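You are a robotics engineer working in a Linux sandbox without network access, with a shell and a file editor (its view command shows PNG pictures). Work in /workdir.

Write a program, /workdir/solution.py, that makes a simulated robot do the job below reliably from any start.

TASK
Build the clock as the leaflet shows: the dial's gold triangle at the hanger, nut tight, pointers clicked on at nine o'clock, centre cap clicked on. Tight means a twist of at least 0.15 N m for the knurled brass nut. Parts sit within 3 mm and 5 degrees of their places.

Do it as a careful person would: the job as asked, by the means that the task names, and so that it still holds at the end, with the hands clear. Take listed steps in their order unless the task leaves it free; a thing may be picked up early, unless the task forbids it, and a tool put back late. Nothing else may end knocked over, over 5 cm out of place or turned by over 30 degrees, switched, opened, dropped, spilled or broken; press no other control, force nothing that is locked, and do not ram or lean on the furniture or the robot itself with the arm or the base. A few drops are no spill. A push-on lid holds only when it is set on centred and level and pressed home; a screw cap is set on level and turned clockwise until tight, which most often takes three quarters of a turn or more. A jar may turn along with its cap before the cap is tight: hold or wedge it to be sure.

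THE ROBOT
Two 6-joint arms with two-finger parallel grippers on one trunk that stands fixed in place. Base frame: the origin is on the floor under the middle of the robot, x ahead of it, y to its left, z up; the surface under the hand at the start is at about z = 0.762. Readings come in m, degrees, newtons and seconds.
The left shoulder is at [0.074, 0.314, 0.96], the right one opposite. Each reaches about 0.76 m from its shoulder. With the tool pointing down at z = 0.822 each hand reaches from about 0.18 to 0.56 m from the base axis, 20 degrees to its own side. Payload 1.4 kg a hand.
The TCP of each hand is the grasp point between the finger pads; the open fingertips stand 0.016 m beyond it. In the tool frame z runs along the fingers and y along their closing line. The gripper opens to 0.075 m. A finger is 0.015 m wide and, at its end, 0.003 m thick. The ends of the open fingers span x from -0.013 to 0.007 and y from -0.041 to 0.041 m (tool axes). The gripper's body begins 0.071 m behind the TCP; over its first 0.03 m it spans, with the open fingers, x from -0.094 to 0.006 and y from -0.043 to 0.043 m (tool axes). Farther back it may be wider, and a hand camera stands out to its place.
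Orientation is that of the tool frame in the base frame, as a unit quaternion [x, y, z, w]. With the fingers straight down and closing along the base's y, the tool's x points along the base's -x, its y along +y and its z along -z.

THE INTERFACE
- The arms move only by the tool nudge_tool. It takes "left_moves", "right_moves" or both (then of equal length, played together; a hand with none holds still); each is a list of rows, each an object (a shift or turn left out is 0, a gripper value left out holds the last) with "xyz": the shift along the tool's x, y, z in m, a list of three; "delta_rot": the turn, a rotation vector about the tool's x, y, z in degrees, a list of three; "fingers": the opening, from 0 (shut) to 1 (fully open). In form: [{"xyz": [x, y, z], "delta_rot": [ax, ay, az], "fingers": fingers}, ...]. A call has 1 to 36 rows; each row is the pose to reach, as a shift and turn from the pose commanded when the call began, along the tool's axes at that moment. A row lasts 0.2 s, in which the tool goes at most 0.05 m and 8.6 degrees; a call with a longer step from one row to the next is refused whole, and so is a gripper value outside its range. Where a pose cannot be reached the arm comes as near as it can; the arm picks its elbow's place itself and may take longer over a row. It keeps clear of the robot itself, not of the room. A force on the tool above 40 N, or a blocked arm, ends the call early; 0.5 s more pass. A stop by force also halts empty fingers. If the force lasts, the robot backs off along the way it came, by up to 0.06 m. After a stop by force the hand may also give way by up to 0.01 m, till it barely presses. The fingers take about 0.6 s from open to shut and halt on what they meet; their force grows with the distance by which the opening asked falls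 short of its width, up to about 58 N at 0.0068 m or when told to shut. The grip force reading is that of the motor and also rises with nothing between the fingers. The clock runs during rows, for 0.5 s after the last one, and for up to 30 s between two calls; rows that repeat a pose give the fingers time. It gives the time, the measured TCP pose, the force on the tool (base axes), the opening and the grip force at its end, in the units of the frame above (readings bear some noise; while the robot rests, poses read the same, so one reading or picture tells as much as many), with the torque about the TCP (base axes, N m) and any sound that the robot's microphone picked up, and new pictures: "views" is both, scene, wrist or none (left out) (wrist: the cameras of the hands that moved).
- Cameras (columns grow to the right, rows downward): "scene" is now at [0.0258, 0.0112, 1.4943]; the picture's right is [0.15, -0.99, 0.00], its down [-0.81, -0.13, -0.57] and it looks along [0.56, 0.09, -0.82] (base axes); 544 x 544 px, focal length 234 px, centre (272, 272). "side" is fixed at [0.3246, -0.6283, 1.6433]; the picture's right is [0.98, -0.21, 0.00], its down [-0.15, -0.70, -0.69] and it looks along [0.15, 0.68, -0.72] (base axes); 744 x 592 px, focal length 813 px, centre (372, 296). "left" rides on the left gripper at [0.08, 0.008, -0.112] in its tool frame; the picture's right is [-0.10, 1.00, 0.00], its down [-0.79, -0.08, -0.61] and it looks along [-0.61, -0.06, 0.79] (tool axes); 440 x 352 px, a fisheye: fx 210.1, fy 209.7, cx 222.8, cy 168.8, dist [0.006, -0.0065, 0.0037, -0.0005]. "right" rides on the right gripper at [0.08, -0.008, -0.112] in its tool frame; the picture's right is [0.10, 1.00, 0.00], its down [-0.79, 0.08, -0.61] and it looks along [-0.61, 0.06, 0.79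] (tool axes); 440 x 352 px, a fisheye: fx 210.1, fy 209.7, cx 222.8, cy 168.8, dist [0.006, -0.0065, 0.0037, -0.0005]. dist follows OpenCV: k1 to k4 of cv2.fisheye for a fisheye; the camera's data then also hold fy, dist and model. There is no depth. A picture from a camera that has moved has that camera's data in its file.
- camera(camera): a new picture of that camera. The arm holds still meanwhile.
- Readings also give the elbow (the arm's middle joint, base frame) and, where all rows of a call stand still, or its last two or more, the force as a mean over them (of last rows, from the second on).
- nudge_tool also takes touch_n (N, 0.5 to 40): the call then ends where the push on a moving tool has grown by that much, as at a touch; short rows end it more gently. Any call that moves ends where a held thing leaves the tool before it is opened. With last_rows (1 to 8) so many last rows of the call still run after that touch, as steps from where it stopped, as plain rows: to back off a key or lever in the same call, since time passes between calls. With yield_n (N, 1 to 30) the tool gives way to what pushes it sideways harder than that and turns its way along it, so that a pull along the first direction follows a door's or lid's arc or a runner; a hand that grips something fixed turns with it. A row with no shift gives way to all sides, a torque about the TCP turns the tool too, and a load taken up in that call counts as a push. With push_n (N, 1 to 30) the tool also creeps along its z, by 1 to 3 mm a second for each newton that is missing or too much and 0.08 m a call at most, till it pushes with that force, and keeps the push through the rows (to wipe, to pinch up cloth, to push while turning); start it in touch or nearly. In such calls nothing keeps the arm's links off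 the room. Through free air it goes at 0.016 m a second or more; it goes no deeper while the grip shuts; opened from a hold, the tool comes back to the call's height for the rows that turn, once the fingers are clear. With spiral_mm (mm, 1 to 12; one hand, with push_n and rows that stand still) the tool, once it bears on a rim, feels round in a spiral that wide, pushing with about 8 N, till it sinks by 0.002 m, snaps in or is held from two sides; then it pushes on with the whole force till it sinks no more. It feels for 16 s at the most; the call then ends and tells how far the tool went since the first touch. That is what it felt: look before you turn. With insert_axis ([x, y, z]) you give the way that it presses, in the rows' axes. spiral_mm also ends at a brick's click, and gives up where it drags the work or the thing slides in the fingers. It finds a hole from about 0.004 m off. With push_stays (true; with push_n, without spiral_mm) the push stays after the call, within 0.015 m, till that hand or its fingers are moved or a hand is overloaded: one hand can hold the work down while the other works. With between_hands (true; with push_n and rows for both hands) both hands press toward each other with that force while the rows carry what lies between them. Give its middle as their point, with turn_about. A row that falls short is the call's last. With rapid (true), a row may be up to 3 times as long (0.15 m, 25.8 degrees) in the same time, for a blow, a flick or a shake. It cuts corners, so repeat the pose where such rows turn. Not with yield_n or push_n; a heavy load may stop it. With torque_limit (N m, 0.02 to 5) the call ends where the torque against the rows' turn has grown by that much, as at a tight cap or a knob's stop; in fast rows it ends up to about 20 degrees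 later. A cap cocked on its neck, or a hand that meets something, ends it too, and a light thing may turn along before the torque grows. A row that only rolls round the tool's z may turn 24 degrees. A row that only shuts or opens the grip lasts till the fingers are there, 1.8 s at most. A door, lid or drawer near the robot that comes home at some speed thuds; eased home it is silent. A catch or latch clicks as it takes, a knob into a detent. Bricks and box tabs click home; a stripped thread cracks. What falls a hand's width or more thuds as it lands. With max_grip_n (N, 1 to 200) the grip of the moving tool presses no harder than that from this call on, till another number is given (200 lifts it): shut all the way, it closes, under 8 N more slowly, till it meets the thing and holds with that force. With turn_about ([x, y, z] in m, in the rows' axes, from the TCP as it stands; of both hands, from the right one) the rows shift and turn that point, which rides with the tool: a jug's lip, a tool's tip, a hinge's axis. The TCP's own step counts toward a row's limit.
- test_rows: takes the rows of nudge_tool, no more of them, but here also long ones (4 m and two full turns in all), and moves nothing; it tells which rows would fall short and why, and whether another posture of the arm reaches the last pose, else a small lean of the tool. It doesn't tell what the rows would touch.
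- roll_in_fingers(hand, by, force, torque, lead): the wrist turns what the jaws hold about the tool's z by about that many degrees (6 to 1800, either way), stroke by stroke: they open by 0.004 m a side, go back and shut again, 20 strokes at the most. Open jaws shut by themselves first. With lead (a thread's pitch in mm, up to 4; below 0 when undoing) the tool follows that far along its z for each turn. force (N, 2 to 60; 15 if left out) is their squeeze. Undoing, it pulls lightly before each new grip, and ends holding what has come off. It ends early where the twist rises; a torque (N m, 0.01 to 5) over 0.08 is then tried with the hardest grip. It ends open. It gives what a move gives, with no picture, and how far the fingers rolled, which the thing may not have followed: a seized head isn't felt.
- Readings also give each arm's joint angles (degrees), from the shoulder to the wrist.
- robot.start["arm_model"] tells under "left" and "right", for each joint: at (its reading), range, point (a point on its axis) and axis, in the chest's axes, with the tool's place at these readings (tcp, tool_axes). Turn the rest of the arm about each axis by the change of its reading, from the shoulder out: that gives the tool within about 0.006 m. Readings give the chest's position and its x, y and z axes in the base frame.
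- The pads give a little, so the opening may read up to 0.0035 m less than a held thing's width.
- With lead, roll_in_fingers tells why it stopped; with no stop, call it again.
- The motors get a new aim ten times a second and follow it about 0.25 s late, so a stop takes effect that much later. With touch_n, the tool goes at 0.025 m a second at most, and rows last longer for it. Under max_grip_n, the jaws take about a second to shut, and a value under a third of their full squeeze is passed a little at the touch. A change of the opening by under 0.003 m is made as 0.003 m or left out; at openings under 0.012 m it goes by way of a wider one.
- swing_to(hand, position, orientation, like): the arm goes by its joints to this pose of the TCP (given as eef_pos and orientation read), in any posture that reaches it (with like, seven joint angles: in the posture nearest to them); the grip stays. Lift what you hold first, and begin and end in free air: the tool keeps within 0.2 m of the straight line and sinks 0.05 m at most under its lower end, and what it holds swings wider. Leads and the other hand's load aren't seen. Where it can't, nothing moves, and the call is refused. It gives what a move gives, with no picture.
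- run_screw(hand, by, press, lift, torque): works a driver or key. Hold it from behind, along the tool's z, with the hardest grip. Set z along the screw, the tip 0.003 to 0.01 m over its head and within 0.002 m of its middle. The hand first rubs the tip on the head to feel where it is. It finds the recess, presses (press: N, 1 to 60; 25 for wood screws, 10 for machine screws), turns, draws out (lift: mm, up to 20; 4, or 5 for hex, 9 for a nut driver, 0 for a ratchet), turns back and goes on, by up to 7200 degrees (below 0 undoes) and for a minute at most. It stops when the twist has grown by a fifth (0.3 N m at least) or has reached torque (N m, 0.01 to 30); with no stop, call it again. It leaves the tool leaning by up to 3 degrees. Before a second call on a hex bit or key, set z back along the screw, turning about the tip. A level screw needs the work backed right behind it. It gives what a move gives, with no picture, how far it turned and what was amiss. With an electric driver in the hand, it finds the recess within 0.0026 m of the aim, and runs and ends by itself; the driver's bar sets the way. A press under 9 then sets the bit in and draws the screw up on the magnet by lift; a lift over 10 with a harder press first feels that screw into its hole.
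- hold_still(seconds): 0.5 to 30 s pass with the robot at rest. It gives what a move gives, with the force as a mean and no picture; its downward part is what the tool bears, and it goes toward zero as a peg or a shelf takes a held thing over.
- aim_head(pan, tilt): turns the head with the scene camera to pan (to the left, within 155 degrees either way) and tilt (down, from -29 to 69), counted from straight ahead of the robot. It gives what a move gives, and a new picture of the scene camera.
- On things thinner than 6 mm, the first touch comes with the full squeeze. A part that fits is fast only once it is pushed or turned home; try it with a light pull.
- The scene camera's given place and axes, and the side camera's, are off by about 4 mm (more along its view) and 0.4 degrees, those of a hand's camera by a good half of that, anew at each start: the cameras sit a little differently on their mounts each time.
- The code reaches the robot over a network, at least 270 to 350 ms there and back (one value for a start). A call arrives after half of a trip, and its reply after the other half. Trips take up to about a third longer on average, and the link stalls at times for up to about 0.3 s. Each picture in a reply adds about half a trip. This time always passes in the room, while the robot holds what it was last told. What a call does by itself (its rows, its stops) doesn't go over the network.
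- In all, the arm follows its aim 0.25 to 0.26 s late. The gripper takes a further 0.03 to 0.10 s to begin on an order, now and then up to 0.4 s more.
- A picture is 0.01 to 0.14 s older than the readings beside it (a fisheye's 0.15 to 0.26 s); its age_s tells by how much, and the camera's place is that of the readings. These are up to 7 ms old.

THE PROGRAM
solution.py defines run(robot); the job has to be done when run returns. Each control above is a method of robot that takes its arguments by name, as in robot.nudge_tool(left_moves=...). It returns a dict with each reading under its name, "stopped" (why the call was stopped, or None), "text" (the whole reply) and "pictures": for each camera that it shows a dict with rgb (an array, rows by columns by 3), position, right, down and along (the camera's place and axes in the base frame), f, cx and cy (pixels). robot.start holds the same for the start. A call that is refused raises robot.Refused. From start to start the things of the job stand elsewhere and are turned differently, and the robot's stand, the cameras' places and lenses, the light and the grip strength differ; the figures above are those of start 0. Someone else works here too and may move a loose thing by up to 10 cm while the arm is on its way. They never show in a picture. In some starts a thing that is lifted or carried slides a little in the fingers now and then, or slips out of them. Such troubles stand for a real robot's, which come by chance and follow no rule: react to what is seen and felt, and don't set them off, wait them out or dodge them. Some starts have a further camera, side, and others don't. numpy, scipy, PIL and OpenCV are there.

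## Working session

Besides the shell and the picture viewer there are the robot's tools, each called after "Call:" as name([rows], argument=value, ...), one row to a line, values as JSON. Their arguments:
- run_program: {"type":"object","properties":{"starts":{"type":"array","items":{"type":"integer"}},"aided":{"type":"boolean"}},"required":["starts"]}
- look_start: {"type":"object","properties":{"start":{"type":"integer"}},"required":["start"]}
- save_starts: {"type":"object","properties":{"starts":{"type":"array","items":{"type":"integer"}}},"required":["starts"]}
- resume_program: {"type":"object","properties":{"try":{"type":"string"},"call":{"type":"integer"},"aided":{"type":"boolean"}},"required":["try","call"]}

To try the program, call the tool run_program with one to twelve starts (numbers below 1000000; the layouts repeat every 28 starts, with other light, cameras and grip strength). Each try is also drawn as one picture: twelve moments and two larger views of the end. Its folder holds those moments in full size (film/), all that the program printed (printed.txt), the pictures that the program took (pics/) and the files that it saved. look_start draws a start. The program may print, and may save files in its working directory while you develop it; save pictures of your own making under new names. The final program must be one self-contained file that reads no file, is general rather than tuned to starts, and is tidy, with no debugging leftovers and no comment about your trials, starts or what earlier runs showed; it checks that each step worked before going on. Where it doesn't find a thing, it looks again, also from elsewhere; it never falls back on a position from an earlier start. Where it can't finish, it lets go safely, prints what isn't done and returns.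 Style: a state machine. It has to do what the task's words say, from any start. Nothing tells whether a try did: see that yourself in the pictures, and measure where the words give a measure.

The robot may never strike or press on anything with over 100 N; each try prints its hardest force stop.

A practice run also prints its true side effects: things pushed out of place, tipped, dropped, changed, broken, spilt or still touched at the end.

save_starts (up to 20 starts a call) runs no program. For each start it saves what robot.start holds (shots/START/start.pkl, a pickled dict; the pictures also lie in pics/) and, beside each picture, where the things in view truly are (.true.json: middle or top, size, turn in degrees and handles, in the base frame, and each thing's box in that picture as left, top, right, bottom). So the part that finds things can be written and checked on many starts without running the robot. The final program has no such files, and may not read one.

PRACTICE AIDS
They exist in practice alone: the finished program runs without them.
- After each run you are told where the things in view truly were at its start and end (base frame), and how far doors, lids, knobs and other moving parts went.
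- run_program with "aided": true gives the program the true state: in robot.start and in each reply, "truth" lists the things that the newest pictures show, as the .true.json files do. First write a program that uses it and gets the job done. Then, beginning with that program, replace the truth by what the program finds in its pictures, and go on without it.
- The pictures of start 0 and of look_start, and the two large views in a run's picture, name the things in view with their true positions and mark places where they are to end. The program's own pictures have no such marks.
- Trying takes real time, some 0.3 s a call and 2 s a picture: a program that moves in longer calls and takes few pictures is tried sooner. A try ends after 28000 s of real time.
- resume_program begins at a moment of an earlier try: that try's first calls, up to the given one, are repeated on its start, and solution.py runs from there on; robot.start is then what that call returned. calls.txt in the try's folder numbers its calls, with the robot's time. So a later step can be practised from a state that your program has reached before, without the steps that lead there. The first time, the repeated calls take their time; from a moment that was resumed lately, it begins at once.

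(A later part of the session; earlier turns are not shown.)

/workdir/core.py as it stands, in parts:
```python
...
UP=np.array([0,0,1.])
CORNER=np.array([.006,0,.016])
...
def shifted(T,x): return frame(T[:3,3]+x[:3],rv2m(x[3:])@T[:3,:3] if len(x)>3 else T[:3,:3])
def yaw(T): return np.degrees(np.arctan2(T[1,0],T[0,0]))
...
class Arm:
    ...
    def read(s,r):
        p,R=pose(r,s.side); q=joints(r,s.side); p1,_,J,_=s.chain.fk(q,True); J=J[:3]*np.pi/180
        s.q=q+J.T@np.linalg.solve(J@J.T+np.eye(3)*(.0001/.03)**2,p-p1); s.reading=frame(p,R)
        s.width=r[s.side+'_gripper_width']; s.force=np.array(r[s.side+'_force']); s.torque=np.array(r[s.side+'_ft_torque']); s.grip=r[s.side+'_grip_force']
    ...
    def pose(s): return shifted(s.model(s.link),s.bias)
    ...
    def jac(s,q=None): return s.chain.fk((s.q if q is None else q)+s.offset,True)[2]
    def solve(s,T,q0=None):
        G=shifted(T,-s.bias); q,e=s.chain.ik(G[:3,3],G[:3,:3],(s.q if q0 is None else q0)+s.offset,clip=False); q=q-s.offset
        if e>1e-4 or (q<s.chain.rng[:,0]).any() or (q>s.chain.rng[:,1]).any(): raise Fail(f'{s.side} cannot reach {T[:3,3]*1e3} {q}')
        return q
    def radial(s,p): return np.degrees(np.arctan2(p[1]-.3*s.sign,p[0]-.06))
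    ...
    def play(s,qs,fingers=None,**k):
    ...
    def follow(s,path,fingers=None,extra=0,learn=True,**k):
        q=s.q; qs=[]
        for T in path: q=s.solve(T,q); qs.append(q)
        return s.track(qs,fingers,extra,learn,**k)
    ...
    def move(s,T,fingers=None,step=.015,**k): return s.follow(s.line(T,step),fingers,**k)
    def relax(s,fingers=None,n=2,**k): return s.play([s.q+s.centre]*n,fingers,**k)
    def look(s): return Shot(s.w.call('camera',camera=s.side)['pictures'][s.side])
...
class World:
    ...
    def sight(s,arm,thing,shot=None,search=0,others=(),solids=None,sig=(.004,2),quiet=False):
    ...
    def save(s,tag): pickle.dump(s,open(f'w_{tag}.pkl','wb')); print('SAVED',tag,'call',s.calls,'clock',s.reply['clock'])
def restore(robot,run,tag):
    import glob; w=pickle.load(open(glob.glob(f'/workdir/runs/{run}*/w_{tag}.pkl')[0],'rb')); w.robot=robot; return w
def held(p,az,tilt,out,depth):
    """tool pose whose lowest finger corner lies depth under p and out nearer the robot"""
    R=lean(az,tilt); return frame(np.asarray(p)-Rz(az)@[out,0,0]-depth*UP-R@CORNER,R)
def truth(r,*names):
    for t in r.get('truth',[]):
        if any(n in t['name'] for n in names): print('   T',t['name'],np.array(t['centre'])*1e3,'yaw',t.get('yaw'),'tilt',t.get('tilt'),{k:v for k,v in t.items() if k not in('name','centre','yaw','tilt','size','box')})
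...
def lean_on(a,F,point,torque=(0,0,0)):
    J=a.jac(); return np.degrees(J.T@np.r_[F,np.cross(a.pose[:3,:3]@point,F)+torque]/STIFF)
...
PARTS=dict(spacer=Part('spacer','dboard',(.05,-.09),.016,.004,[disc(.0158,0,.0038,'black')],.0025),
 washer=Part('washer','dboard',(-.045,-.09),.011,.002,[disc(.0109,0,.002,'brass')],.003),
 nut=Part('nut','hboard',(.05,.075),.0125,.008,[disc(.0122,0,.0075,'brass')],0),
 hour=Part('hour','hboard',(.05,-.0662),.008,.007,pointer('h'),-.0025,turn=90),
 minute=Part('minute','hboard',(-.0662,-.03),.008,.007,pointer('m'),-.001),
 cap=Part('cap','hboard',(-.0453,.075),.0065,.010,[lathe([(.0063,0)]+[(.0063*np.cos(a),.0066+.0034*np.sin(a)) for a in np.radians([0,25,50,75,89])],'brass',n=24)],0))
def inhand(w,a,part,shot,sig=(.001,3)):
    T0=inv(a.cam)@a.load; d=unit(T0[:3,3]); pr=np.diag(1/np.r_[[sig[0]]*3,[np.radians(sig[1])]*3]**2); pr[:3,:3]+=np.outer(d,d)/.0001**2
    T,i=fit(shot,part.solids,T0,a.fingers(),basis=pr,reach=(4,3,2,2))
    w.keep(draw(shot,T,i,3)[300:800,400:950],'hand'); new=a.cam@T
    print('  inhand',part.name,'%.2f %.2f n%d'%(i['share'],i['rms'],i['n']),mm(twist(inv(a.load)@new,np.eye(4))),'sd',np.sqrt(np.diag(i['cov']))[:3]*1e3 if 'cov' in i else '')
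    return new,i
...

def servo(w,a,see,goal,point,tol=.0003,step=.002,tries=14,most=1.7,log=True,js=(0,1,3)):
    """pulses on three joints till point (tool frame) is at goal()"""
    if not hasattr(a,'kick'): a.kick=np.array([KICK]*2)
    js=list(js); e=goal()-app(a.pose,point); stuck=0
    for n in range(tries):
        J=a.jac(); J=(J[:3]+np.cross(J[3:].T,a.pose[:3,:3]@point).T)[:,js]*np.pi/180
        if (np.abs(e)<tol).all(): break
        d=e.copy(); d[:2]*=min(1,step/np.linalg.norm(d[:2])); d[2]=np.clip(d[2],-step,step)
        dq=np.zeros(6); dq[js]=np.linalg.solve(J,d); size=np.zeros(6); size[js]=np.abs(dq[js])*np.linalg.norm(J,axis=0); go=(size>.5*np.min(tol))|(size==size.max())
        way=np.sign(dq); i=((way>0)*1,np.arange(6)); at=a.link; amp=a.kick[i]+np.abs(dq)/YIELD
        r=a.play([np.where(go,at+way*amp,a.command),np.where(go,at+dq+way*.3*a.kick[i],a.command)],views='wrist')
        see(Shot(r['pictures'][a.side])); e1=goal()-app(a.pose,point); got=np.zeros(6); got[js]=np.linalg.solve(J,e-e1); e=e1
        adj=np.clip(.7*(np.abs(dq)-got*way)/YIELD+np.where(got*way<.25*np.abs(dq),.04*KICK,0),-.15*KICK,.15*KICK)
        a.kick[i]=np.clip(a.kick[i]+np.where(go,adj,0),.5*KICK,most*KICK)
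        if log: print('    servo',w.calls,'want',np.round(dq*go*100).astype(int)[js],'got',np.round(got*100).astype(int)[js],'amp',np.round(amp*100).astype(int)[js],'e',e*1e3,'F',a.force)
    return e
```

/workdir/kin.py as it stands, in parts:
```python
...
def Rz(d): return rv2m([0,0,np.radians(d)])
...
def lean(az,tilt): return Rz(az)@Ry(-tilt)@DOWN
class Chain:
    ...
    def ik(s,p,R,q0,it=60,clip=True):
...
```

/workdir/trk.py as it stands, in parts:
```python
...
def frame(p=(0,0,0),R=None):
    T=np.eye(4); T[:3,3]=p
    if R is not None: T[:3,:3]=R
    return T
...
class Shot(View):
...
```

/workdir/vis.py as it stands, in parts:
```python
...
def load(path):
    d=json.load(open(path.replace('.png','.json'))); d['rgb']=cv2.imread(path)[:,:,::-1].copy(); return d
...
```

```bash
cd /workdir
python3 - <<'E'
s=open('core.py').read()
s=s[:s.index('def servo(')]
s+='''KICK=np.array([[.95,3.1,1.9,1.6,1.3,1.1],[1.0,2.4,1.5,1.8,1.3,1.1]]); YIELD=np.array([.5,1.2,1.,.5,.45,.45])
def servo(w,a,see,goal,point,tol=.0005,step=.002,tries=25,most=1.35,log=True,js=(0,1,3),az=0):
    """pulses on three joints till point (tool frame) is at goal()"""
    if not hasattr(a,'kick') or a.kick.shape!=(2,6) or not hasattr(a,'k2'): a.kick=KICK.copy(); a.k2=1
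    js=list(js); e=goal()-app(a.pose,point); at=a.link; F=Rz(-az); n=0
    for n in range(tries):
        if (np.abs(F@e)<tol).all(): break
        J=a.jac(); J=(J[:3]+np.cross(J[3:].T,a.pose[:3,:3]@point).T)[:,js]*np.pi/180
        d=F@e; d=np.sign(d)*np.clip(np.abs(d)-.3*np.asarray(tol),0,step); d=F.T@d
        dq=np.zeros(6); dq[js]=np.linalg.solve(J,d); size=np.zeros(6); size[js]=np.abs(dq[js])*np.linalg.norm(J,axis=0); go=(size>np.array([.0002,.0004,1,.0002,.0002,1]))|(size==size.max())
        way=np.sign(dq); i=((way>0)*1,np.arange(6)); amp=a.kick[i]+.8*np.abs(dq)/YIELD; rest=at+(a.kick[1]-a.kick[0])/4
        r=a.play([rest,np.where(go,at+way*amp,rest),rest+dq*go],views='wrist')
        see(Shot(r['pictures'][a.side])); e1=goal()-app(a.pose,point); got=np.zeros(6); got[js]=np.linalg.solve(J,e-e1); e=e1; at=at+got
        moved=got*way>np.array([.02,.04,.04,.05,.05,.05])
        adj=np.where(moved,.4*(amp-got*way/YIELD-a.kick[i]),.4*(amp-a.kick[i])+.03*KICK[i])
        a.kick[i]=np.clip(a.kick[i]+np.where(go,adj,0),.5*KICK[i],most*KICK[i])
        if log: print('    servo',w.calls,'want',np.round(dq*go*100).astype(int)[js],'got',np.round(got*100).astype(int)[js],'amp',np.round(amp*go*100).astype(int)[js],'e',F@e*1e3,'F',a.force)
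    print('  servoed',w.calls,n,F@e*1e3,np.round(a.kick[:,js].ravel()*100).astype(int))
    return e
def pick(w,a,part,az,tilt,grip=20,tol=(.0008,.0006,.0006)):
    B=w.things[part.board]; goal=lambda dz:held((B.T@part.home)[:3,3]+dz*UP,az,tilt,part.out,part.depth); op=2*part.r+.02
    a.move(goal(.04),fingers=op,step=.025); w.sight(a,B,search=3)
    a.move(goal(.016)); w.sight(a,B)
    a.move(goal(.003),step=.004); w.sight(a,B)
    servo(w,a,lambda sh:w.sight(a,B,sh,quiet=True),lambda:app(goal(0),CORNER),CORNER,tol=tol,az=az,log=w.verbose)
    a.play([a.command]*7,0,max_grip_n=grip); print('closed',a.width,a.grip,a.force)
    sh=w.sight(a,B); a.load=inv(a.pose)@B.T@part.home; print('load',app(inv(a.load),CORNER)*1e3); inhand(w,a,part,sh)
    a.move(shifted(a.pose,.03*UP),step=.004); print('lifted',a.width,a.grip,a.force)
    a.load,i=inhand(w,a,part,a.look()); truth(w.reply,part.name)
def hover(w,a,P,R,z,solids=None,tol=(.0004,.0004,.002)):
    H=w.things['holder']; az=a.radial(H.T[:3,3])
    goal=lambda z:frame(app(H.T,[0,0,z])-R@a.load[:3,3],R)
    see=lambda sh=None,q=False:w.sight(a,H,sh,others=[(s,inv(a.cam)@a.load) for s in P.solids],solids=solids,quiet=q)
    a.move(shifted(a.pose,(goal(z+.02)[2,3]-a.pose[2,3])*UP),step=.02); a.move(goal(z+.02),step=.02); see(); a.move(goal(z+.004),step=.005); see()
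    servo(w,a,lambda sh:see(sh,True),lambda:app(H.T,[0,0,z]),a.load[:3,3],tol=tol,az=az,log=w.verbose)
    return see
'''
open('core.py','w').write(s)
E
cat > solution.py <<'E'
import sys; sys.path.insert(0,'/workdir')
from core import *
def run(robot):
    w=restore(robot,'017','over'); L,R=w.arms; w.verbose=False
    H=w.things['holder']; S=H.T[:3,3]; B=w.things['hboard']; P=PARTS['nut']; P.depth=-.001
    pick(w,R,P,35,35,grip=30); w.save('nut')
    see=hover(w,R,P,lean(35,35),.044); w.save('hover')
    for z in (.036,.030,.025,.022):
        servo(w,R,lambda sh:see(sh,True),lambda:app(H.T,[0,0,z]),R.load[:3,3],tol=(.0005,.0005,.001),az=39)
        truth(w.reply,'nut')
    w.save('low')
E
```

```text
(no output)
```

Call:
resume_program(try="017_start3", call=22, aided=true)

```text
start 3: the program crashed; ended at 74 s after 20 calls; force stops 0; side effects: ck nut is still touched; picture: runs/020_start3/film.png
truly, at the start (base frame, m): black rubber spacer middle [0.559, 0.249, 0.759], turned -98.0 degrees; poured clock dial middle [0.537, 0.383, 0.797], turned -28.0 degrees; brass washer middle [0.465, 0.262, 0.758], turned -98.0 degrees; knurled brass nut middle [0.588, -0.121, 0.761], turned -87.0 degrees; short hour pointer middle [0.595, -0.244, 0.76], turned -87.0 degrees; long minute pointer middle [0.506, -0.231, 0.76], turned -87.0 degrees; brass centre cap middle [0.494, -0.127, 0.762], turned -87.0 degrees; gold bottle lid middle [0.293, -0.601, 0.778], turned to 0.0 degrees (shut 0.0, open 150.0); gold bottle cap middle [0.293, -0.611, 0.778], turned 2.0 degrees; berry bottle lid middle [0.193, -0.605, 0.778], turned to 0.0 degrees (shut 0.0, open 150.0); berry bottle cap middle [0.194, -0.615, 0.778], turned 6.0 degrees; copper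 jar cap middle [0.14, -0.614, 0.787], turned 2.0 degrees; gold paint bottle middle [0.295, -0.655, 0.778], turned 2.0 degrees; berry paint bottle middle [0.199, -0.658, 0.778], turned 6.0 degrees; violet bottle lid middle [0.089, -0.605, 0.778], turned to 0.0 degrees (shut 0.0, open 150.0); violet bottle cap middle [0.09, -0.615, 0.778], turned 4.0 degrees
truly, at the end (base frame, m): black rubber spacer middle [0.559, 0.249, 0.759], turned -98.0 degrees; poured clock dial middle [0.537, 0.383, 0.797], turned -28.0 degrees; brass washer middle [0.465, 0.262, 0.758], turned -98.0 degrees; knurled brass nut middle [0.549, 0.059, 0.881], turned -87.0 degrees; short hour pointer middle [0.595, -0.244, 0.76], turned -87.0 degrees; long minute pointer middle [0.505, -0.231, 0.76], turned -87.0 degrees; brass centre cap middle [0.493, -0.127, 0.762], turned -87.0 degrees; clock movement middle [0.565, 0.06, 0.831], turned -90.0 degrees; movement holder middle [0.53, 0.06, 0.775], turned -90.0 degrees; clock leaflet middle [0.809, 0.025, 0.873], turned -102.0 degrees; dial board middle [0.522, 0.345, 0.771], turned -98.0 degrees; hands board middle [0.542, -0.199, 0.751], turned -87.0 degrees
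truly, parts that move: gold bottle lid turns from 0 (shut) to 150 (open) degrees: 0 at the start, 0 to 0 on the way, 0 at the end; berry bottle lid turns from 0 (shut) to 150 (open) degrees: 0 at the start, 0 to 0 on the way, 0 at the end; violet bottle lid turns from 0 (shut) to 150 (open) degrees: 0 at the start, 0 to 0 on the way, 0 at the end
  sight 24 r hboard 1.00 0.18 n277 jump [ 0.1  0.4 -0.  -0.1 -0.2  0.2]
  sight 26 r hboard 1.00 0.19 n286 jump [-0.7 -0.2  0.4 -0.1  0.3 -0.1]
  sight 28 r hboard 0.99 0.22 n279 jump [-0.1  0.7  0.1 -0.1  0.   0. ]
  servoed 35 7 [ 0.1 -0.   0.4] [ 91 331 209 100 262 189]
closed 0.0239 27.8 [-1.7 -0.3 -0.1]
  sight 37 r hboard 0.99 0.20 n271 jump [ 0.1  0.4  0.1 -0.1 -0.   0. ]
load [-1.  -0.7  0.9]
  inhand nut 0.84 0.33 n37 [-0.2  0.5  0.3  2.9 -0.1  0.1] sd [0.2 0.1 0.1]
lifted 0.0239 28.1 [-0.8 -0.2 -2.1]
  inhand nut 1.00 0.35 n37 [ 0.1  0.   0.2 -0.3  0.3 -0.1] sd [0.2 0.1 0.1]
   T knurled brass nut [ 585. -122.  783.] yaw -87.0 tilt 1 {'foot_top_z': [0.778, 0.787]}
   T long minute pointer [ 505. -231.  760.] yaw -87.0 tilt 0 {'foot_top_z': [0.757, 0.764]}
SAVED nut call 39 clock 67.4
Traceback (most recent call last):
  File "solution.py", line 7, in run
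    see=hover(w,R,P,lean(35,35),.044); w.save('hover')
  File "/workdir/core.py", line 255, in hover
    a.move(shifted(a.pose,(goal(z+.02)[2,3]-a.pose[2,3])*UP),step=.02); a.move(goal(z+.02),step=.02); see(); a.move(goal(z+.004),step=.005); see()
                                                                                                      ~~~^^
  File "/workdir/core.py", line 254, in <lambda>
    see=lambda sh=None,q=False:w.sight(a,H,sh,others=[(s,inv(a.cam)@a.load) for s in P.solids],solids=solids,quiet=q)
                               ~~~~~~~^^^^^^^^^^^^^^^^^^^^^^^^^^^^^^^^^^^^^^^^^^^^^^^^^^^^^^^^^^^^^^^^^^^^^^^^^^^^^^^
  File "/workdir/core.py", line 117, in sight
    if info['share']<.5: raise Fail(f'{thing.name} not seen {info["share"]}')
                         ^^^^^^^^^^^^^^^^^^^^^^^^^^^^^^^^^^^^^^^^^^^^^^^^^^^^
core.Fail: holder not seen 0.3401639344262295
```

```bash
cd /workdir; head -60 runs/020_start3/printed.txt
```

```text
  sight 24 r hboard 1.00 0.18 n277 jump [ 0.1  0.4 -0.  -0.1 -0.2  0.2]
  sight 26 r hboard 1.00 0.19 n286 jump [-0.7 -0.2  0.4 -0.1  0.3 -0.1]
  sight 28 r hboard 0.99 0.22 n279 jump [-0.1  0.7  0.1 -0.1  0.   0. ]
  servoed 35 7 [ 0.1 -0.   0.4] [ 91 331 209 100 262 189]
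closed 0.0239 27.8 [-1.7 -0.3 -0.1]
  sight 37 r hboard 0.99 0.20 n271 jump [ 0.1  0.4  0.1 -0.1 -0.   0. ]
load [-1.  -0.7  0.9]
  inhand nut 0.84 0.33 n37 [-0.2  0.5  0.3  2.9 -0.1  0.1] sd [0.2 0.1 0.1]
lifted 0.0239 28.1 [-0.8 -0.2 -2.1]
  inhand nut 1.00 0.35 n37 [ 0.1  0.   0.2 -0.3  0.3 -0.1] sd [0.2 0.1 0.1]
   T knurled brass nut [ 585. -122.  783.] yaw -87.0 tilt 1 {'foot_top_z': [0.778, 0.787]}
   T long minute pointer [ 505. -231.  760.] yaw -87.0 tilt 0 {'foot_top_z': [0.757, 0.764]}
SAVED nut call 39 clock 67.4
Traceback (most recent call last):
  File "solution.py", line 7, in run
    see=hover(w,R,P,lean(35,35),.044); w.save('hover')
  File "/workdir/core.py", line 255, in hover
    a.move(shifted(a.pose,(goal(z+.02)[2,3]-a.pose[2,3])*UP),step=.02); a.move(goal(z+.02),step=.02); see(); a.move(goal(z+.004),step=.005); see()
                                                                                                      ~~~^^
  File "/workdir/core.py", line 254, in <lambda>
    see=lambda sh=None,q=False:w.sight(a,H,sh,others=[(s,inv(a.cam)@a.load) for s in P.solids],solids=solids,quiet=q)
                               ~~~~~~~^^^^^^^^^^^^^^^^^^^^^^^^^^^^^^^^^^^^^^^^^^^^^^^^^^^^^^^^^^^^^^^^^^^^^^^^^^^^^^^
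  File "/workdir/core.py", line 117, in sight
    if info['share']<.5: raise Fail(f'{thing.name} not seen {info["share"]}')
                         ^^^^^^^^^^^^^^^^^^^^^^^^^^^^^^^^^^^^^^^^^^^^^^^^^^^^
core.Fail: holder not seen 0.3401639344262295
```

```bash
cd /workdir; python3 - <<'E'
s=open('core.py').read()
s=s.replace("see=lambda sh=None,q=False:w.sight(a,H,sh,others=[(s,inv(a.cam)@a.load) for s in P.solids],solids=solids,quiet=q)","see=lambda sh=None,q=False,search=0:w.sight(a,H,sh,others=[(s,inv(a.cam)@a.load) for s in P.solids],solids=solids,quiet=q,search=search)")
s=s.replace("a.move(goal(z+.02),step=.02); see(); a.move(goal(z+.004),step=.005); see()","a.move(goal(z+.02),step=.02); see(search=9); a.move(goal(z+.012)); see(); a.move(goal(z+.004),step=.005); see()")
open('core.py','w').write(s)
E
cat > solution.py <<'E'
import sys; sys.path.insert(0,'/workdir')
from core import *
def run(robot):
    w=restore(robot,'020','nut'); L,R=w.arms; w.verbose=False
    H=w.things['holder']; S=H.T[:3,3]; B=w.things['hboard']; P=PARTS['nut']; P.depth=-.001
    see=hover(w,R,P,lean(35,35),.044); w.save('hover')
    for z in (.036,.030,.025,.022):
        servo(w,R,lambda sh:see(sh,True),lambda:app(H.T,[0,0,z]),R.load[:3,3],tol=(.0005,.0005,.001),az=39)
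        truth(w.reply,'nut')
    w.save('low')
E
```

```text
(no output)
```

Call:
resume_program(try="020_start3", call=39, aided=true)

```text
start 3: the program ran to its end; ended at 132 s after 38 calls; force stops 0; side effects: ck nut is still touched; picture: runs/021_start3/film.png
truly, at the start (base frame, m): black rubber spacer middle [0.559, 0.249, 0.759], turned -98.0 degrees; poured clock dial middle [0.537, 0.383, 0.797], turned -28.0 degrees; brass washer middle [0.465, 0.262, 0.758], turned -98.0 degrees; knurled brass nut middle [0.588, -0.121, 0.761], turned -87.0 degrees; short hour pointer middle [0.595, -0.244, 0.76], turned -87.0 degrees; long minute pointer middle [0.506, -0.231, 0.76], turned -87.0 degrees; brass centre cap middle [0.494, -0.127, 0.762], turned -87.0 degrees; gold bottle lid middle [0.293, -0.601, 0.778], turned to 0.0 degrees (shut 0.0, open 150.0); gold bottle cap middle [0.293, -0.611, 0.778], turned 2.0 degrees; berry bottle lid middle [0.193, -0.605, 0.778], turned to 0.0 degrees (shut 0.0, open 150.0); berry bottle cap middle [0.194, -0.615, 0.778], turned 6.0 degrees; copper jar cap middle [0.14, -0.614, 0.787], turned 2.0 degrees; gold paint bottle middle [0.295, -0.655, 0.778], turned 2.0 degrees; berry paint bottle middle [0.199, -0.658, 0.778], turned 6.0 degrees; violet bottle lid middle [0.089, -0.605, 0.778], turned to 0.0 degrees (shut 0.0, open 150.0); violet bottle cap middle [0.09, -0.615, 0.778], turned 4.0 degrees
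truly, at the end (base frame, m): black rubber spacer middle [0.559, 0.249, 0.759], turned -98.0 degrees; poured clock dial middle [0.537, 0.383, 0.797], turned -28.0 degrees; brass washer middle [0.465, 0.262, 0.758], turned -98.0 degrees; knurled brass nut middle [0.53, 0.059, 0.844], turned -86.0 degrees; short hour pointer middle [0.595, -0.244, 0.76], turned -87.0 degrees; long minute pointer middle [0.505, -0.231, 0.76], turned -87.0 degrees; brass centre cap middle [0.493, -0.127, 0.762], turned -87.0 degrees; clock movement middle [0.565, 0.06, 0.831], turned -90.0 degrees; movement holder middle [0.53, 0.06, 0.775], turned -90.0 degrees; clock leaflet middle [0.809, 0.025, 0.873], turned -102.0 degrees; hands board middle [0.542, -0.199, 0.751], turned -87.0 degrees; dial board middle [0.522, 0.345, 0.771], turned -98.0 degrees
truly, parts that move: gold bottle lid turns from 0 (shut) to 150 (open) degrees: 0 at the start, 0 to 0 on the way, 0 at the end; berry bottle lid turns from 0 (shut) to 150 (open) degrees: 0 at the start, 0 to 0 on the way, 0 at the end; violet bottle lid turns from 0 (shut) to 150 (open) degrees: 0 at the start, 0 to 0 on the way, 0 at the end
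]
    servo 63 want [  0  -9 -43] got [  0   0 -16] amp [  0 348 285] e [ 1.8 -0.2  1.7] F [-0.8 -0.3 -0.9]
    servo 64 want [  0  -8 -35] got [  0  -1 -20] amp [  0 359 272] e [ 0.9 -0.2  1.2] F [ 1.7  1.7 -0.7]
    servo 65 want [  0  -6 -16] got [ -1  -7 -11] amp [  0 369 241] e [ 0.3 -0.1  0.3] F [ 1.5  1.9 -0.1]
  servoed 65 13 [ 0.3 -0.1  0.3] [124 364 216  85 286 118]
   T knurled brass nut [530.  60. 857.] yaw -86.0 tilt 1 {'foot_top_z': [0.853, 0.862]}
   T long minute pointer [ 505. -231.  760.] yaw -87.0 tilt 0 {'foot_top_z': [0.757, 0.764]}
    servo 66 want [  0  23 -14] got [  0  12 -44] amp [  0 301 239] e [-1.3  0.  -5.3] F [ 1.   1.  -0.7]
    servo 67 want [ 0 17 20] got [-1 29  5] amp [  0 299 150] e [-0.5  0.1 -2.3] F [-0.8 -1.2 -1.1]
    servo 68 want [ 0 20  0] got [ 0 32 -4] amp [  0 296   0] e [-0.1  0.1  0.7] F [-2.1 -2.4 -1. ]
  servoed 68 3 [-0.1  0.1  0.7] [124 364 190  85 278 127]
   T knurled brass nut [530.  60. 851.] yaw -86.0 tilt 1 {'foot_top_z': [0.847, 0.855]}
   T long minute pointer [ 505. -231.  760.] yaw -87.0 tilt 0 {'foot_top_z': [0.757, 0.764]}
    servo 69 want [  0  22 -10] got [-1 33 -2] amp [  0 292 206] e [ 0.4  0.2 -1.1] F [-1.  -1.1 -1. ]
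    servo 70 want [  0  11 -11] got [  0   0 -30] amp [  0 280 219] e [-0.9  0.2 -1.6] F [-0.2  0.  -0.4]
    servo 71 want [ 0 12 11] got [ 0 10  1] amp [  0 290 145] e [-0.6  0.2 -0.7] F [0.9 0.6 0.1]
    servo 72 want [ 0  0 11] got [0 0 3] amp [  0   0 157] e [-0.5  0.2 -0.6] F [ 0.  -0.1  0.6]
    servo 73 want [0 0 8] got [0 0 0] amp [  0   0 165] e [-0.5  0.2 -0.6] F [-1.1  1.1 -0.5]
    servo 74 want [0 0 8] got [0 0 1] amp [  0   0 176] e [-0.5  0.2 -0.6] F [-0.3 -0.5 -0.1]
  servoed 74 6 [-0.5  0.2 -0.6] [124 364 184  85 282 173]
   T knurled brass nut [530.  60. 847.] yaw -86.0 tilt 1 {'foot_top_z': [0.843, 0.852]}
   T long minute pointer [ 505. -231.  760.] yaw -87.0 tilt 0 {'foot_top_z': [0.757, 0.764]}
    servo 75 want [ 0 21  0] got [-1 25  0] amp [  0 296   0] e [ 0.   0.3 -1.1] F [-0.7  0.6 -0.9]
    servo 76 want [0 9 0] got [ 0 -1 -1] amp [  0 285   0] e [-0.   0.3 -1.2] F [-2.  -0.9 -0.9]
    servo 77 want [ 0  9 -4] got [-1  7 -2] amp [  0 295 191] e [ 0.   0.4 -0.5] F [-1.2 -0.8 -0.9]
  servoed 77 3 [ 0.   0.4 -0.5] [124 364 192  85 289 173]
   T knurled brass nut [530.  59. 844.] yaw -86.0 tilt 2 {'foot_top_z': [0.84, 0.849]}
   T long minute pointer [ 505. -231.  760.] yaw -87.0 tilt 0 {'foot_top_z': [0.757, 0.764]}
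SAVED low call 77 clock 131.2
```

```bash
cd /workdir; head -24 runs/021_start3/printed.txt
```

```text
  sight 42 r holder 0.97 0.23 n250 jump [20.6  0.2 -0.7  0.2  0.1 -0.1]
  sight 44 r holder 0.96 0.21 n264 jump [ 0.2 -0.2 -1.8  0.1 -0.1  0. ]
  sight 46 r holder 0.95 0.22 n263 jump [-0.7 -0.5  0.1 -0.1  0.2  0. ]
  servoed 52 6 [ 0.  -0.2 -0.4] [124 327 209  85 245 180]
SAVED hover call 52 clock 88.7
    servo 53 want [ 0 22 -9] got [ 0  1 -3] amp [  0 260 223] e [-0.1 -0.1 -8.4] F [-1.5 -1.   0.9]
    servo 54 want [ 0 22 -9] got [ 0  1 -3] amp [  0 273 230] e [-0.2 -0.1 -8.3] F [-1.3 -2.1 -1. ]
    servo 55 want [ 0 22 -8] got [  0   5 -14] amp [  0 286 228] e [-0.7 -0.1 -8.1] F [-3.  -2.  -1.8]
    servo 56 want [ 0 19  5] got [ 0 36 19] amp [  0 288 188] e [ 0.7 -0.2 -4.2] F [-1.1 -1.  -0.8]
    servo 57 want [  0  25 -23] got [ 0 19 -7] amp [  0 285 246] e [ 0.7 -0.2 -2.5] F [-1.  -1.4  0.3]
    servo 58 want [  0  25 -25] got [ 0  0 -6] amp [  0 285 255] e [ 0.5 -0.1 -2.6] F [ 1.6  0.5 -0.7]
    servo 59 want [  0  24 -18] got [  0   2 -41] amp [  0 298 244] e [-1.2 -0.1 -3.2] F [ 1.6  2.3 -0.4]
    servo 60 want [ 0 17 18] got [ 1 45 76] amp [  0 308 197] e [ 2.8 -0.3  2.6] F [-1.4  0.1 -1.6]
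    servo 61 want [  0 -13 -42] got [-1 -4  1] amp [  0 336 261] e [ 2.8 -0.2  2.2] F [-1.7 -1.8  0.2]
    servo 62 want [  0 -12 -42] got [ 0 -1 -7] amp [  0 337 283] e [ 2.5 -0.2  2. ] F [-0.9 -1.2 -0.2]
    servo 63 want [  0  -9 -43] got [  0   0 -16] amp [  0 348 285] e [ 1.8 -0.2  1.7] F [-0.8 -0.3 -0.9]
    servo 64 want [  0  -8 -35] got [  0  -1 -20] amp [  0 359 272] e [ 0.9 -0.2  1.2] F [ 1.7  1.7 -0.7]
    servo 65 want [  0  -6 -16] got [ -1  -7 -11] amp [  0 369 241] e [ 0.3 -0.1  0.3] F [ 1.5  1.9 -0.1]
  servoed 65 13 [ 0.3 -0.1  0.3] [124 364 216  85 286 118]
   T knurled brass nut [530.  60. 857.] yaw -86.0 tilt 1 {'foot_top_z': [0.853, 0.862]}
   T long minute pointer [ 505. -231.  760.] yaw -87.0 tilt 0 {'foot_top_z': [0.757, 0.764]}
    servo 66 want [  0  23 -14] got [  0  12 -44] amp [  0 301 239] e [-1.3  0.  -5.3] F [ 1.   1.  -0.7]
    servo 67 want [ 0 17 20] got [-1 29  5] amp [  0 299 150] e [-0.5  0.1 -2.3] F [-0.8 -1.2 -1.1]
    servo 68 want [ 0 20  0] got [ 0 32 -4] amp [  0 296   0] e [-0.1  0.1  0.7] F [-2.1 -2.4 -1. ]
```

```bash
cd /workdir; ls runs | tail -3; cat solution.py
```

```text
019_start3
020_start3
021_start3
import sys; sys.path.insert(0,'/workdir')
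from core import *
def run(robot):
    w=restore(robot,'020','nut'); L,R=w.arms; w.verbose=False
    H=w.things['holder']; S=H.T[:3,3]; B=w.things['hboard']; P=PARTS['nut']; P.depth=-.001
    see=hover(w,R,P,lean(35,35),.044); w.save('hover')
    for z in (.036,.030,.025,.022):
        servo(w,R,lambda sh:see(sh,True),lambda:app(H.T,[0,0,z]),R.load[:3,3],tol=(.0005,.0005,.001),az=39)
        truth(w.reply,'nut')
    w.save('low')
```

```bash
cd /workdir
cat > reach3.py <<'E'
import pickle,numpy as np
from core import *
st=pickle.load(open('shots/3/start.pkl','rb'))
for side,sg in(('left',1),('right',-1)):
    c=Chain(st,side); print(side,c.rng.tolist())
    for y in(-.04,.06,.16):
        S=np.array([.53,y,.834]); rad=np.degrees(np.arctan2(y-.3*sg,.47))
        for tilt in(25,35,45,52):
            ok=[]
            for az in range(-110,115,5):
                T=held(S,rad+az,tilt,.0015,0); q,e=c.ik(T[:3,3],T[:3,:3],[-rad,40,90,30,90,0.],clip=False)
                if e<1e-4 and q[2]>28 and (q>c.rng[:,0]+5).all() and (q<c.rng[:,1]-5).all(): ok.append(az)
            print('  y',y,'rad %.0f'%rad,'tilt',tilt,(ok[0],ok[-1],len(ok)) if ok else None)
E
python3 reach3.py
```

```text
left [[-148.0, 173.0], [-88.0, 118.0], [2.0, 175.0], [-88.0, 88.0], [2.0, 178.0], [-118.0, 118.0]]
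  y -0.04 rad -36 tilt 25 (-5, 5, 3)
  y -0.04 rad -36 tilt 35 (-50, 50, 21)
  y -0.04 rad -36 tilt 45 (-60, 60, 25)
  y -0.04 rad -36 tilt 52 (-65, 65, 27)
  y 0.06 rad -27 tilt 25 (-75, 75, 31)
  y 0.06 rad -27 tilt 35 (-75, 75, 31)
  y 0.06 rad -27 tilt 45 (-75, 75, 31)
  y 0.06 rad -27 tilt 52 (-75, 75, 31)
  y 0.16 rad -17 tilt 25 (-95, 95, 39)
  y 0.16 rad -17 tilt 35 (-90, 90, 37)
  y 0.16 rad -17 tilt 45 (-85, 85, 35)
  y 0.16 rad -17 tilt 52 (-85, 85, 35)
right [[-148.0, 173.0], [-88.0, 118.0], [2.0, 175.0], [-88.0, 88.0], [2.0, 178.0], [-118.0, 118.0]]
  y -0.04 rad 29 tilt 25 (-65, 65, 27)
  y -0.04 rad 29 tilt 35 (-70, 70, 29)
  y -0.04 rad 29 tilt 45 (-75, 75, 31)
  y -0.04 rad 29 tilt 52 (-75, 75, 31)
  y 0.06 rad 37 tilt 25 None
  y 0.06 rad 37 tilt 35 (-45, 45, 19)
  y 0.06 rad 37 tilt 45 (-55, 55, 23)
  y 0.06 rad 37 tilt 52 (-60, 60, 25)
  y 0.16 rad 44 tilt 25 None
  y 0.16 rad 44 tilt 35 None
  y 0.16 rad 44 tilt 45 (-20, 20, 9)
  y 0.16 rad 44 tilt 52 (-35, 35, 15)
```

```bash
cd /workdir; cat > solution.py <<'E'
import sys; sys.path.insert(0,'/workdir')
from core import *
def run(robot):
    w=restore(robot,'021','low'); L,R=w.arms; w.verbose=False; a=R
    H=w.things['holder']; S=H.T[:3,3]; B=w.things['hboard']; P=PARTS['nut']; P.depth=-.001
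    see=lambda sh=None,q=False:w.sight(a,H,sh,others=[(s,inv(a.cam)@a.load) for s in P.solids],quiet=q)
    pt=a.load[:3,3]; where=lambda:(inv(H.T)@a.pose@a.load)[:3,3]*1e3
    def tr(tag): 
        print(tag,where(),'F',a.force,'T',np.round(a.torque,2),end='')
        for t in w.reply['truth']:
            if 'nut' in t['name']: print('   nut',t['centre'],t['yaw'],t['tilt'],t['foot_top_z'],end='')
        print()
    servo(w,R,lambda sh:see(sh,True),lambda:app(H.T,[0,0,.017]),pt,tol=(.0005,.0005,.001),az=39,tries=7); tr('down')
    def about(T,ang): S=H.T[:3,3]; return frame(S)@frame(R=Rz(ang))@frame(-S)@T
    T=a.pose
    for k in range(1,5):
        r=a.follow([about(T,-10*(k-1)-i*2.5) for i in range(1,5)],extra=lean_on(a,[0,0,-3.],pt),learn=False,views='wrist'); see(Shot(r['pictures'][a.side]),True); tr('turn')
    w.save('turned')
    a.play([a.command]*4,.04,views='wrist'); tr('open')
E
```

```text
(no output)
```

Call:
resume_program(try="021_start3", call=77, aided=true)

```text
start 3: the program ran to its end; ended at 149 s after 8 calls; force stops 0; side effects: none; picture: runs/022_start3/film.png
truly, at the start (base frame, m): black rubber spacer middle [0.559, 0.249, 0.759], turned -98.0 degrees; poured clock dial middle [0.537, 0.383, 0.797], turned -28.0 degrees; brass washer middle [0.465, 0.262, 0.758], turned -98.0 degrees; knurled brass nut middle [0.588, -0.121, 0.761], turned -87.0 degrees; short hour pointer middle [0.595, -0.244, 0.76], turned -87.0 degrees; long minute pointer middle [0.506, -0.231, 0.76], turned -87.0 degrees; brass centre cap middle [0.494, -0.127, 0.762], turned -87.0 degrees; gold bottle lid middle [0.293, -0.601, 0.778], turned to 0.0 degrees (shut 0.0, open 150.0); gold bottle cap middle [0.293, -0.611,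 0.778], turned 2.0 degrees; berry bottle lid middle [0.193, -0.605, 0.778], turned to 0.0 degrees (shut 0.0, open 150.0); berry bottle cap middle [0.194, -0.615, 0.778], turned 6.0 degrees; copper jar cap middle [0.14, -0.614, 0.787], turned 2.0 degrees; gold paint bottle middle [0.295, -0.655, 0.778], turned 2.0 degrees; berry paint bottle middle [0.199, -0.658, 0.778], turned 6.0 degrees; violet bottle lid middle [0.089, -0.605, 0.778], turned to 0.0 degrees (shut 0.0, open 150.0); violet bottle cap middle [0.09, -0.615, 0.778], turned 4.0 degrees
truly, at the end (base frame, m): black rubber spacer middle [0.559, 0.249, 0.759], turned -98.0 degrees; poured clock dial middle [0.537, 0.383, 0.797], turned -28.0 degrees; brass washer middle [0.465, 0.262, 0.758], turned -98.0 degrees; knurled brass nut middle [0.53, 0.06, 0.838], turned -125.0 degrees; short hour pointer middle [0.595, -0.244, 0.76], turned -87.0 degrees; long minute pointer middle [0.505, -0.231, 0.76], turned -87.0 degrees; brass centre cap middle [0.493, -0.127, 0.762], turned -87.0 degrees; clock movement middle [0.565, 0.06, 0.831], turned -91.0 degrees; movement holder middle [0.53, 0.06, 0.775], turned -90.0 degrees; clock leaflet middle [0.809, 0.025, 0.873], turned -102.0 degrees; hands board middle [0.542, -0.199, 0.751], turned -87.0 degrees; dial board middle [0.522, 0.345, 0.771], turned -98.0 degrees
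truly, parts that move: gold bottle lid turns from 0 (shut) to 150 (open) degrees: 0 at the start, 0 to 0 on the way, 0 at the end; berry bottle lid turns from 0 (shut) to 150 (open) degrees: 0 at the start, 0 to 0 on the way, 0 at the end; violet bottle lid turns from 0 (shut) to 150 (open) degrees: 0 at the start, 0 to 0 on the way, 0 at the end
    servo 78 want [  3  22 -11] got [ 0 20 -3] amp [ 89 304 209] e [ 0.3  0.4 -3.7] F [-0.9 -0.2 -0.1]
    servo 79 want [  2  23 -15] got [ 0 17 -6] amp [ 93 304 227] e [ 0.4  0.4 -2.1] F [-0.5 -0.6 -0.8]
    servo 80 want [  3  22 -16] got [  6  33 -22] amp [ 98 304 234] e [ 0.1 -0.2  0.8] F [-1.7 -1.  -1.4]
  servoed 80 3 [ 0.1 -0.2  0.8] [124 364 201  91 284 173]
down [-0.2  0.  16.2] F [-1.7 -1.  -1.4] T [ 0. -0. -0.]   nut [0.53, 0.06, 0.838] -86.0 0 [0.834, 0.842]   nut [0.505, -0.231, 0.76] -87.0 0 [0.757, 0.764]
turn [ 0.1  0.2 16. ] F [-3.2 -0.9  1.9] T [-0.1 -0.   0.1]   nut [0.53, 0.06, 0.838] -95.0 0 [0.834, 0.842]   nut [0.505, -0.231, 0.76] -87.0 0 [0.757, 0.764]
turn [ 0.5  0.2 15.7] F [-3.  -1.4  2. ] T [-0.   0.   0.1]   nut [0.53, 0.06, 0.838] -105.0 0 [0.834, 0.842]   nut [0.505, -0.231, 0.76] -87.0 0 [0.757, 0.764]
turn [ 0.4  0.1 15.8] F [-4.  -2.7  1.2] T [ 0.  -0.1  0.1]   nut [0.53, 0.06, 0.838] -115.0 0 [0.834, 0.842]   nut [0.505, -0.231, 0.76] -87.0 0 [0.757, 0.764]
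turn [ 0.3  0.1 15.9] F [-4.  -3.5  2.9] T [-0.   0.1  0.1]   nut [0.53, 0.06, 0.838] -125.0 0 [0.834, 0.842]   nut [0.505, -0.231, 0.76] -87.0 0 [0.757, 0.764]
SAVED turned call 84 clock 145.9
   + 85 right hand out of reach, approached as far as the arm can row 1 (row 1: the arm can't take that pose from this posture; short by 0.0 m and 5.0 degrees)
open [ 2.  -0.8 18.4] F [0.6 0.1 0.2] T [ 0. -0.  0.]   nut [0.53, 0.06, 0.838] -125.0 0 [0.834, 0.842]   nut [0.505, -0.231, 0.76] -87.0 0 [0.757, 0.764]
```

```bash
cd /workdir; head -12 runs/022_start3/printed.txt
```

```text
    servo 78 want [  3  22 -11] got [ 0 20 -3] amp [ 89 304 209] e [ 0.3  0.4 -3.7] F [-0.9 -0.2 -0.1]
    servo 79 want [  2  23 -15] got [ 0 17 -6] amp [ 93 304 227] e [ 0.4  0.4 -2.1] F [-0.5 -0.6 -0.8]
    servo 80 want [  3  22 -16] got [  6  33 -22] amp [ 98 304 234] e [ 0.1 -0.2  0.8] F [-1.7 -1.  -1.4]
  servoed 80 3 [ 0.1 -0.2  0.8] [124 364 201  91 284 173]
down [-0.2  0.  16.2] F [-1.7 -1.  -1.4] T [ 0. -0. -0.]   nut [0.53, 0.06, 0.838] -86.0 0 [0.834, 0.842]   nut [0.505, -0.231, 0.76] -87.0 0 [0.757, 0.764]
turn [ 0.1  0.2 16. ] F [-3.2 -0.9  1.9] T [-0.1 -0.   0.1]   nut [0.53, 0.06, 0.838] -95.0 0 [0.834, 0.842]   nut [0.505, -0.231, 0.76] -87.0 0 [0.757, 0.764]
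turn [ 0.5  0.2 15.7] F [-3.  -1.4  2. ] T [-0.   0.   0.1]   nut [0.53, 0.06, 0.838] -105.0 0 [0.834, 0.842]   nut [0.505, -0.231, 0.76] -87.0 0 [0.757, 0.764]
turn [ 0.4  0.1 15.8] F [-4.  -2.7  1.2] T [ 0.  -0.1  0.1]   nut [0.53, 0.06, 0.838] -115.0 0 [0.834, 0.842]   nut [0.505, -0.231, 0.76] -87.0 0 [0.757, 0.764]
turn [ 0.3  0.1 15.9] F [-4.  -3.5  2.9] T [-0.   0.1  0.1]   nut [0.53, 0.06, 0.838] -125.0 0 [0.834, 0.842]   nut [0.505, -0.231, 0.76] -87.0 0 [0.757, 0.764]
SAVED turned call 84 clock 145.9
   + 85 right hand out of reach, approached as far as the arm can row 1 (row 1: the arm can't take that pose from this posture; short by 0.0 m and 5.0 degrees)
open [ 2.  -0.8 18.4] F [0.6 0.1 0.2] T [ 0. -0.  0.]   nut [0.53, 0.06, 0.838] -125.0 0 [0.834, 0.842]   nut [0.505, -0.231, 0.76] -87.0 0 [0.757, 0.764]
```

```bash
cd /workdir; python3 - <<'E'
from core import *
w=restore(None,'022','turned'); a=w.right; print(a.q,a.command,a.offset,a.band,a.centre); print(w.reply['text'])
E
tail -3 runs/022_start3/calls.txt; ls runs/022_start3 runs/022_start3/pics | head -40
```

```text
[ 42.7  61.5  41.8  46.7 111.9  40.6] [ 43.   64.6  40.4  49.9 113.   41.9] [-1.7  2.1 -3.   6.9  0.7 -0.2] [0.3 2.1 1.5 1.7 1.  0.7] [-0.1 -0.4  0.  -0.3  0.  -0. ]
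clock: 145.9
left_eef_pos: [0.3163, 0.2969, 0.932]
left_orientation: [-0.012, 0.991, -0.037, 0.129]
left_force: [-0.1, -0.2, 0.3]
left_ft_torque: [0.01, 0.01, 0.03]
left_gripper_width: 0.075
left_grip_force: 0.0
left_joint angles: [-2.3, -6.6, 0.0, 121.1, 50.7, 85.5, -0.2]
left_elbow: [0.05, 0.3, 1.222]
right_eef_pos: [0.5213, 0.0777, 0.8643]
right_orientation: [0.031, 0.949, 0.033, 0.311]
right_force: [-4.0, -3.5, 2.9]
right_ft_torque: [-0.02, 0.05, 0.09]
right_gripper_width: 0.0239
right_grip_force: 28.2
right_joint angles: [42.7, 61.5, 0.0, 41.8, 46.7, 111.9, 40.6]
right_elbow: [0.2449, -0.1291, 1.086]
right joints allow a turn about the tool's z of: [70.0, -40.0]
chest position: [0.0, -0.0002, 0.96]
chest axes: [[1.0, 0.0, 0.0], [0.0, 1.0, 0.0], [0.0, 0.0, 1.0]]
head pan, tilt: [12.9, 54.5]
83 143.6 s nudge_tool
84 145.9 s nudge_tool
85 148.2 s nudge_tool
runs/022_start3:
calls.txt
d078_holder.jpg
d079_holder.jpg
d080_holder.jpg
d081_holder.jpg
d082_holder.jpg
d083_holder.jpg
d084_holder.jpg
film
film.png
pics
printed.txt
solution.py
w_turned.pkl

runs/022_start3/pics:
103_right.json
103_right.png
104_right.json
104_right.png
105_right.json
105_right.png
107_right.json
107_right.png
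108_right.json
108_right.png
109_right.json
109_right.png
110_right.json
110_right.png
112_right.json
112_right.png
113_right.json
113_right.png
```

```bash
cd /workdir; cat > solution.py <<'E'
import sys; sys.path.insert(0,'/workdir')
from core import *
def run(robot):
    w=restore(robot,'022','turned'); L,R=w.arms; w.verbose=False; a=R
    H=w.things['holder']; S=H.T[:3,3]; B=w.things['hboard']; P=PARTS['nut']
    print(robot.test_rows(right_moves=[dict(xyz=[0,0,0])])['text'][-300:])
    nutz=[.016]
    see=lambda sh=None,q=False:w.sight(a,H,sh,others=[(s,inv(a.pose@a.cam)@H.T@frame([0,0,nutz[0]])) for s in P.solids],quiet=q)
    where=lambda:app(inv(H.T)@a.pose,CORNER)*1e3
    def tr(tag): 
        print(tag,w.calls,where(),'az %.1f'%((yaw(a.pose)+360)%360-180),'F',a.force,'T',a.torque.tolist(),a.width,end='')
        for t in w.reply['truth']:
            if 'brass nut' in t['name']: print('   nut',t['yaw'],t['tilt'],t['foot_top_z'],end='')
        print()
    def about(T,ang): S=H.T[:3,3]; return frame(S)@frame(R=Rz(ang))@frame(-S)@T
    at=lambda az,z:held(app(H.T,[0,0,z]),az,40,.0015,0)
    a.relax(); a.relax(.036,n=3); tr('open')
    for n in range(6):
        a.follow([at(az,nutz[0]+.005) for az in np.linspace(-5,80,12)]); see(q=True)
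        servo(w,a,lambda sh:see(sh,True),lambda:app(at(80,nutz[0]+.0015),CORNER),CORNER,tol=(.0012,.001,.001),az=80,log=False)
        a.relax(0,n=6,max_grip_n=15,views='wrist'); tr('shut'); T=a.pose; pt=app(inv(T),app(H.T,[0,0,nutz[0]+.004]))
        for k in range(4):
            r=a.follow([about(T,-21*k-i*4.2) for i in range(1,6)],extra=lean_on(a,[0,0,-1.5],pt),learn=False,views='wrist'); see(Shot(r['pictures'][a.side]),True); tr('turn')
        nutz[0]+=(where()[2]*1e-3-app(inv(H.T)@T,CORNER)[2])
        a.relax(); a.relax(.036,n=3)
    w.save('tight')
E
```

```text
(no output)
```

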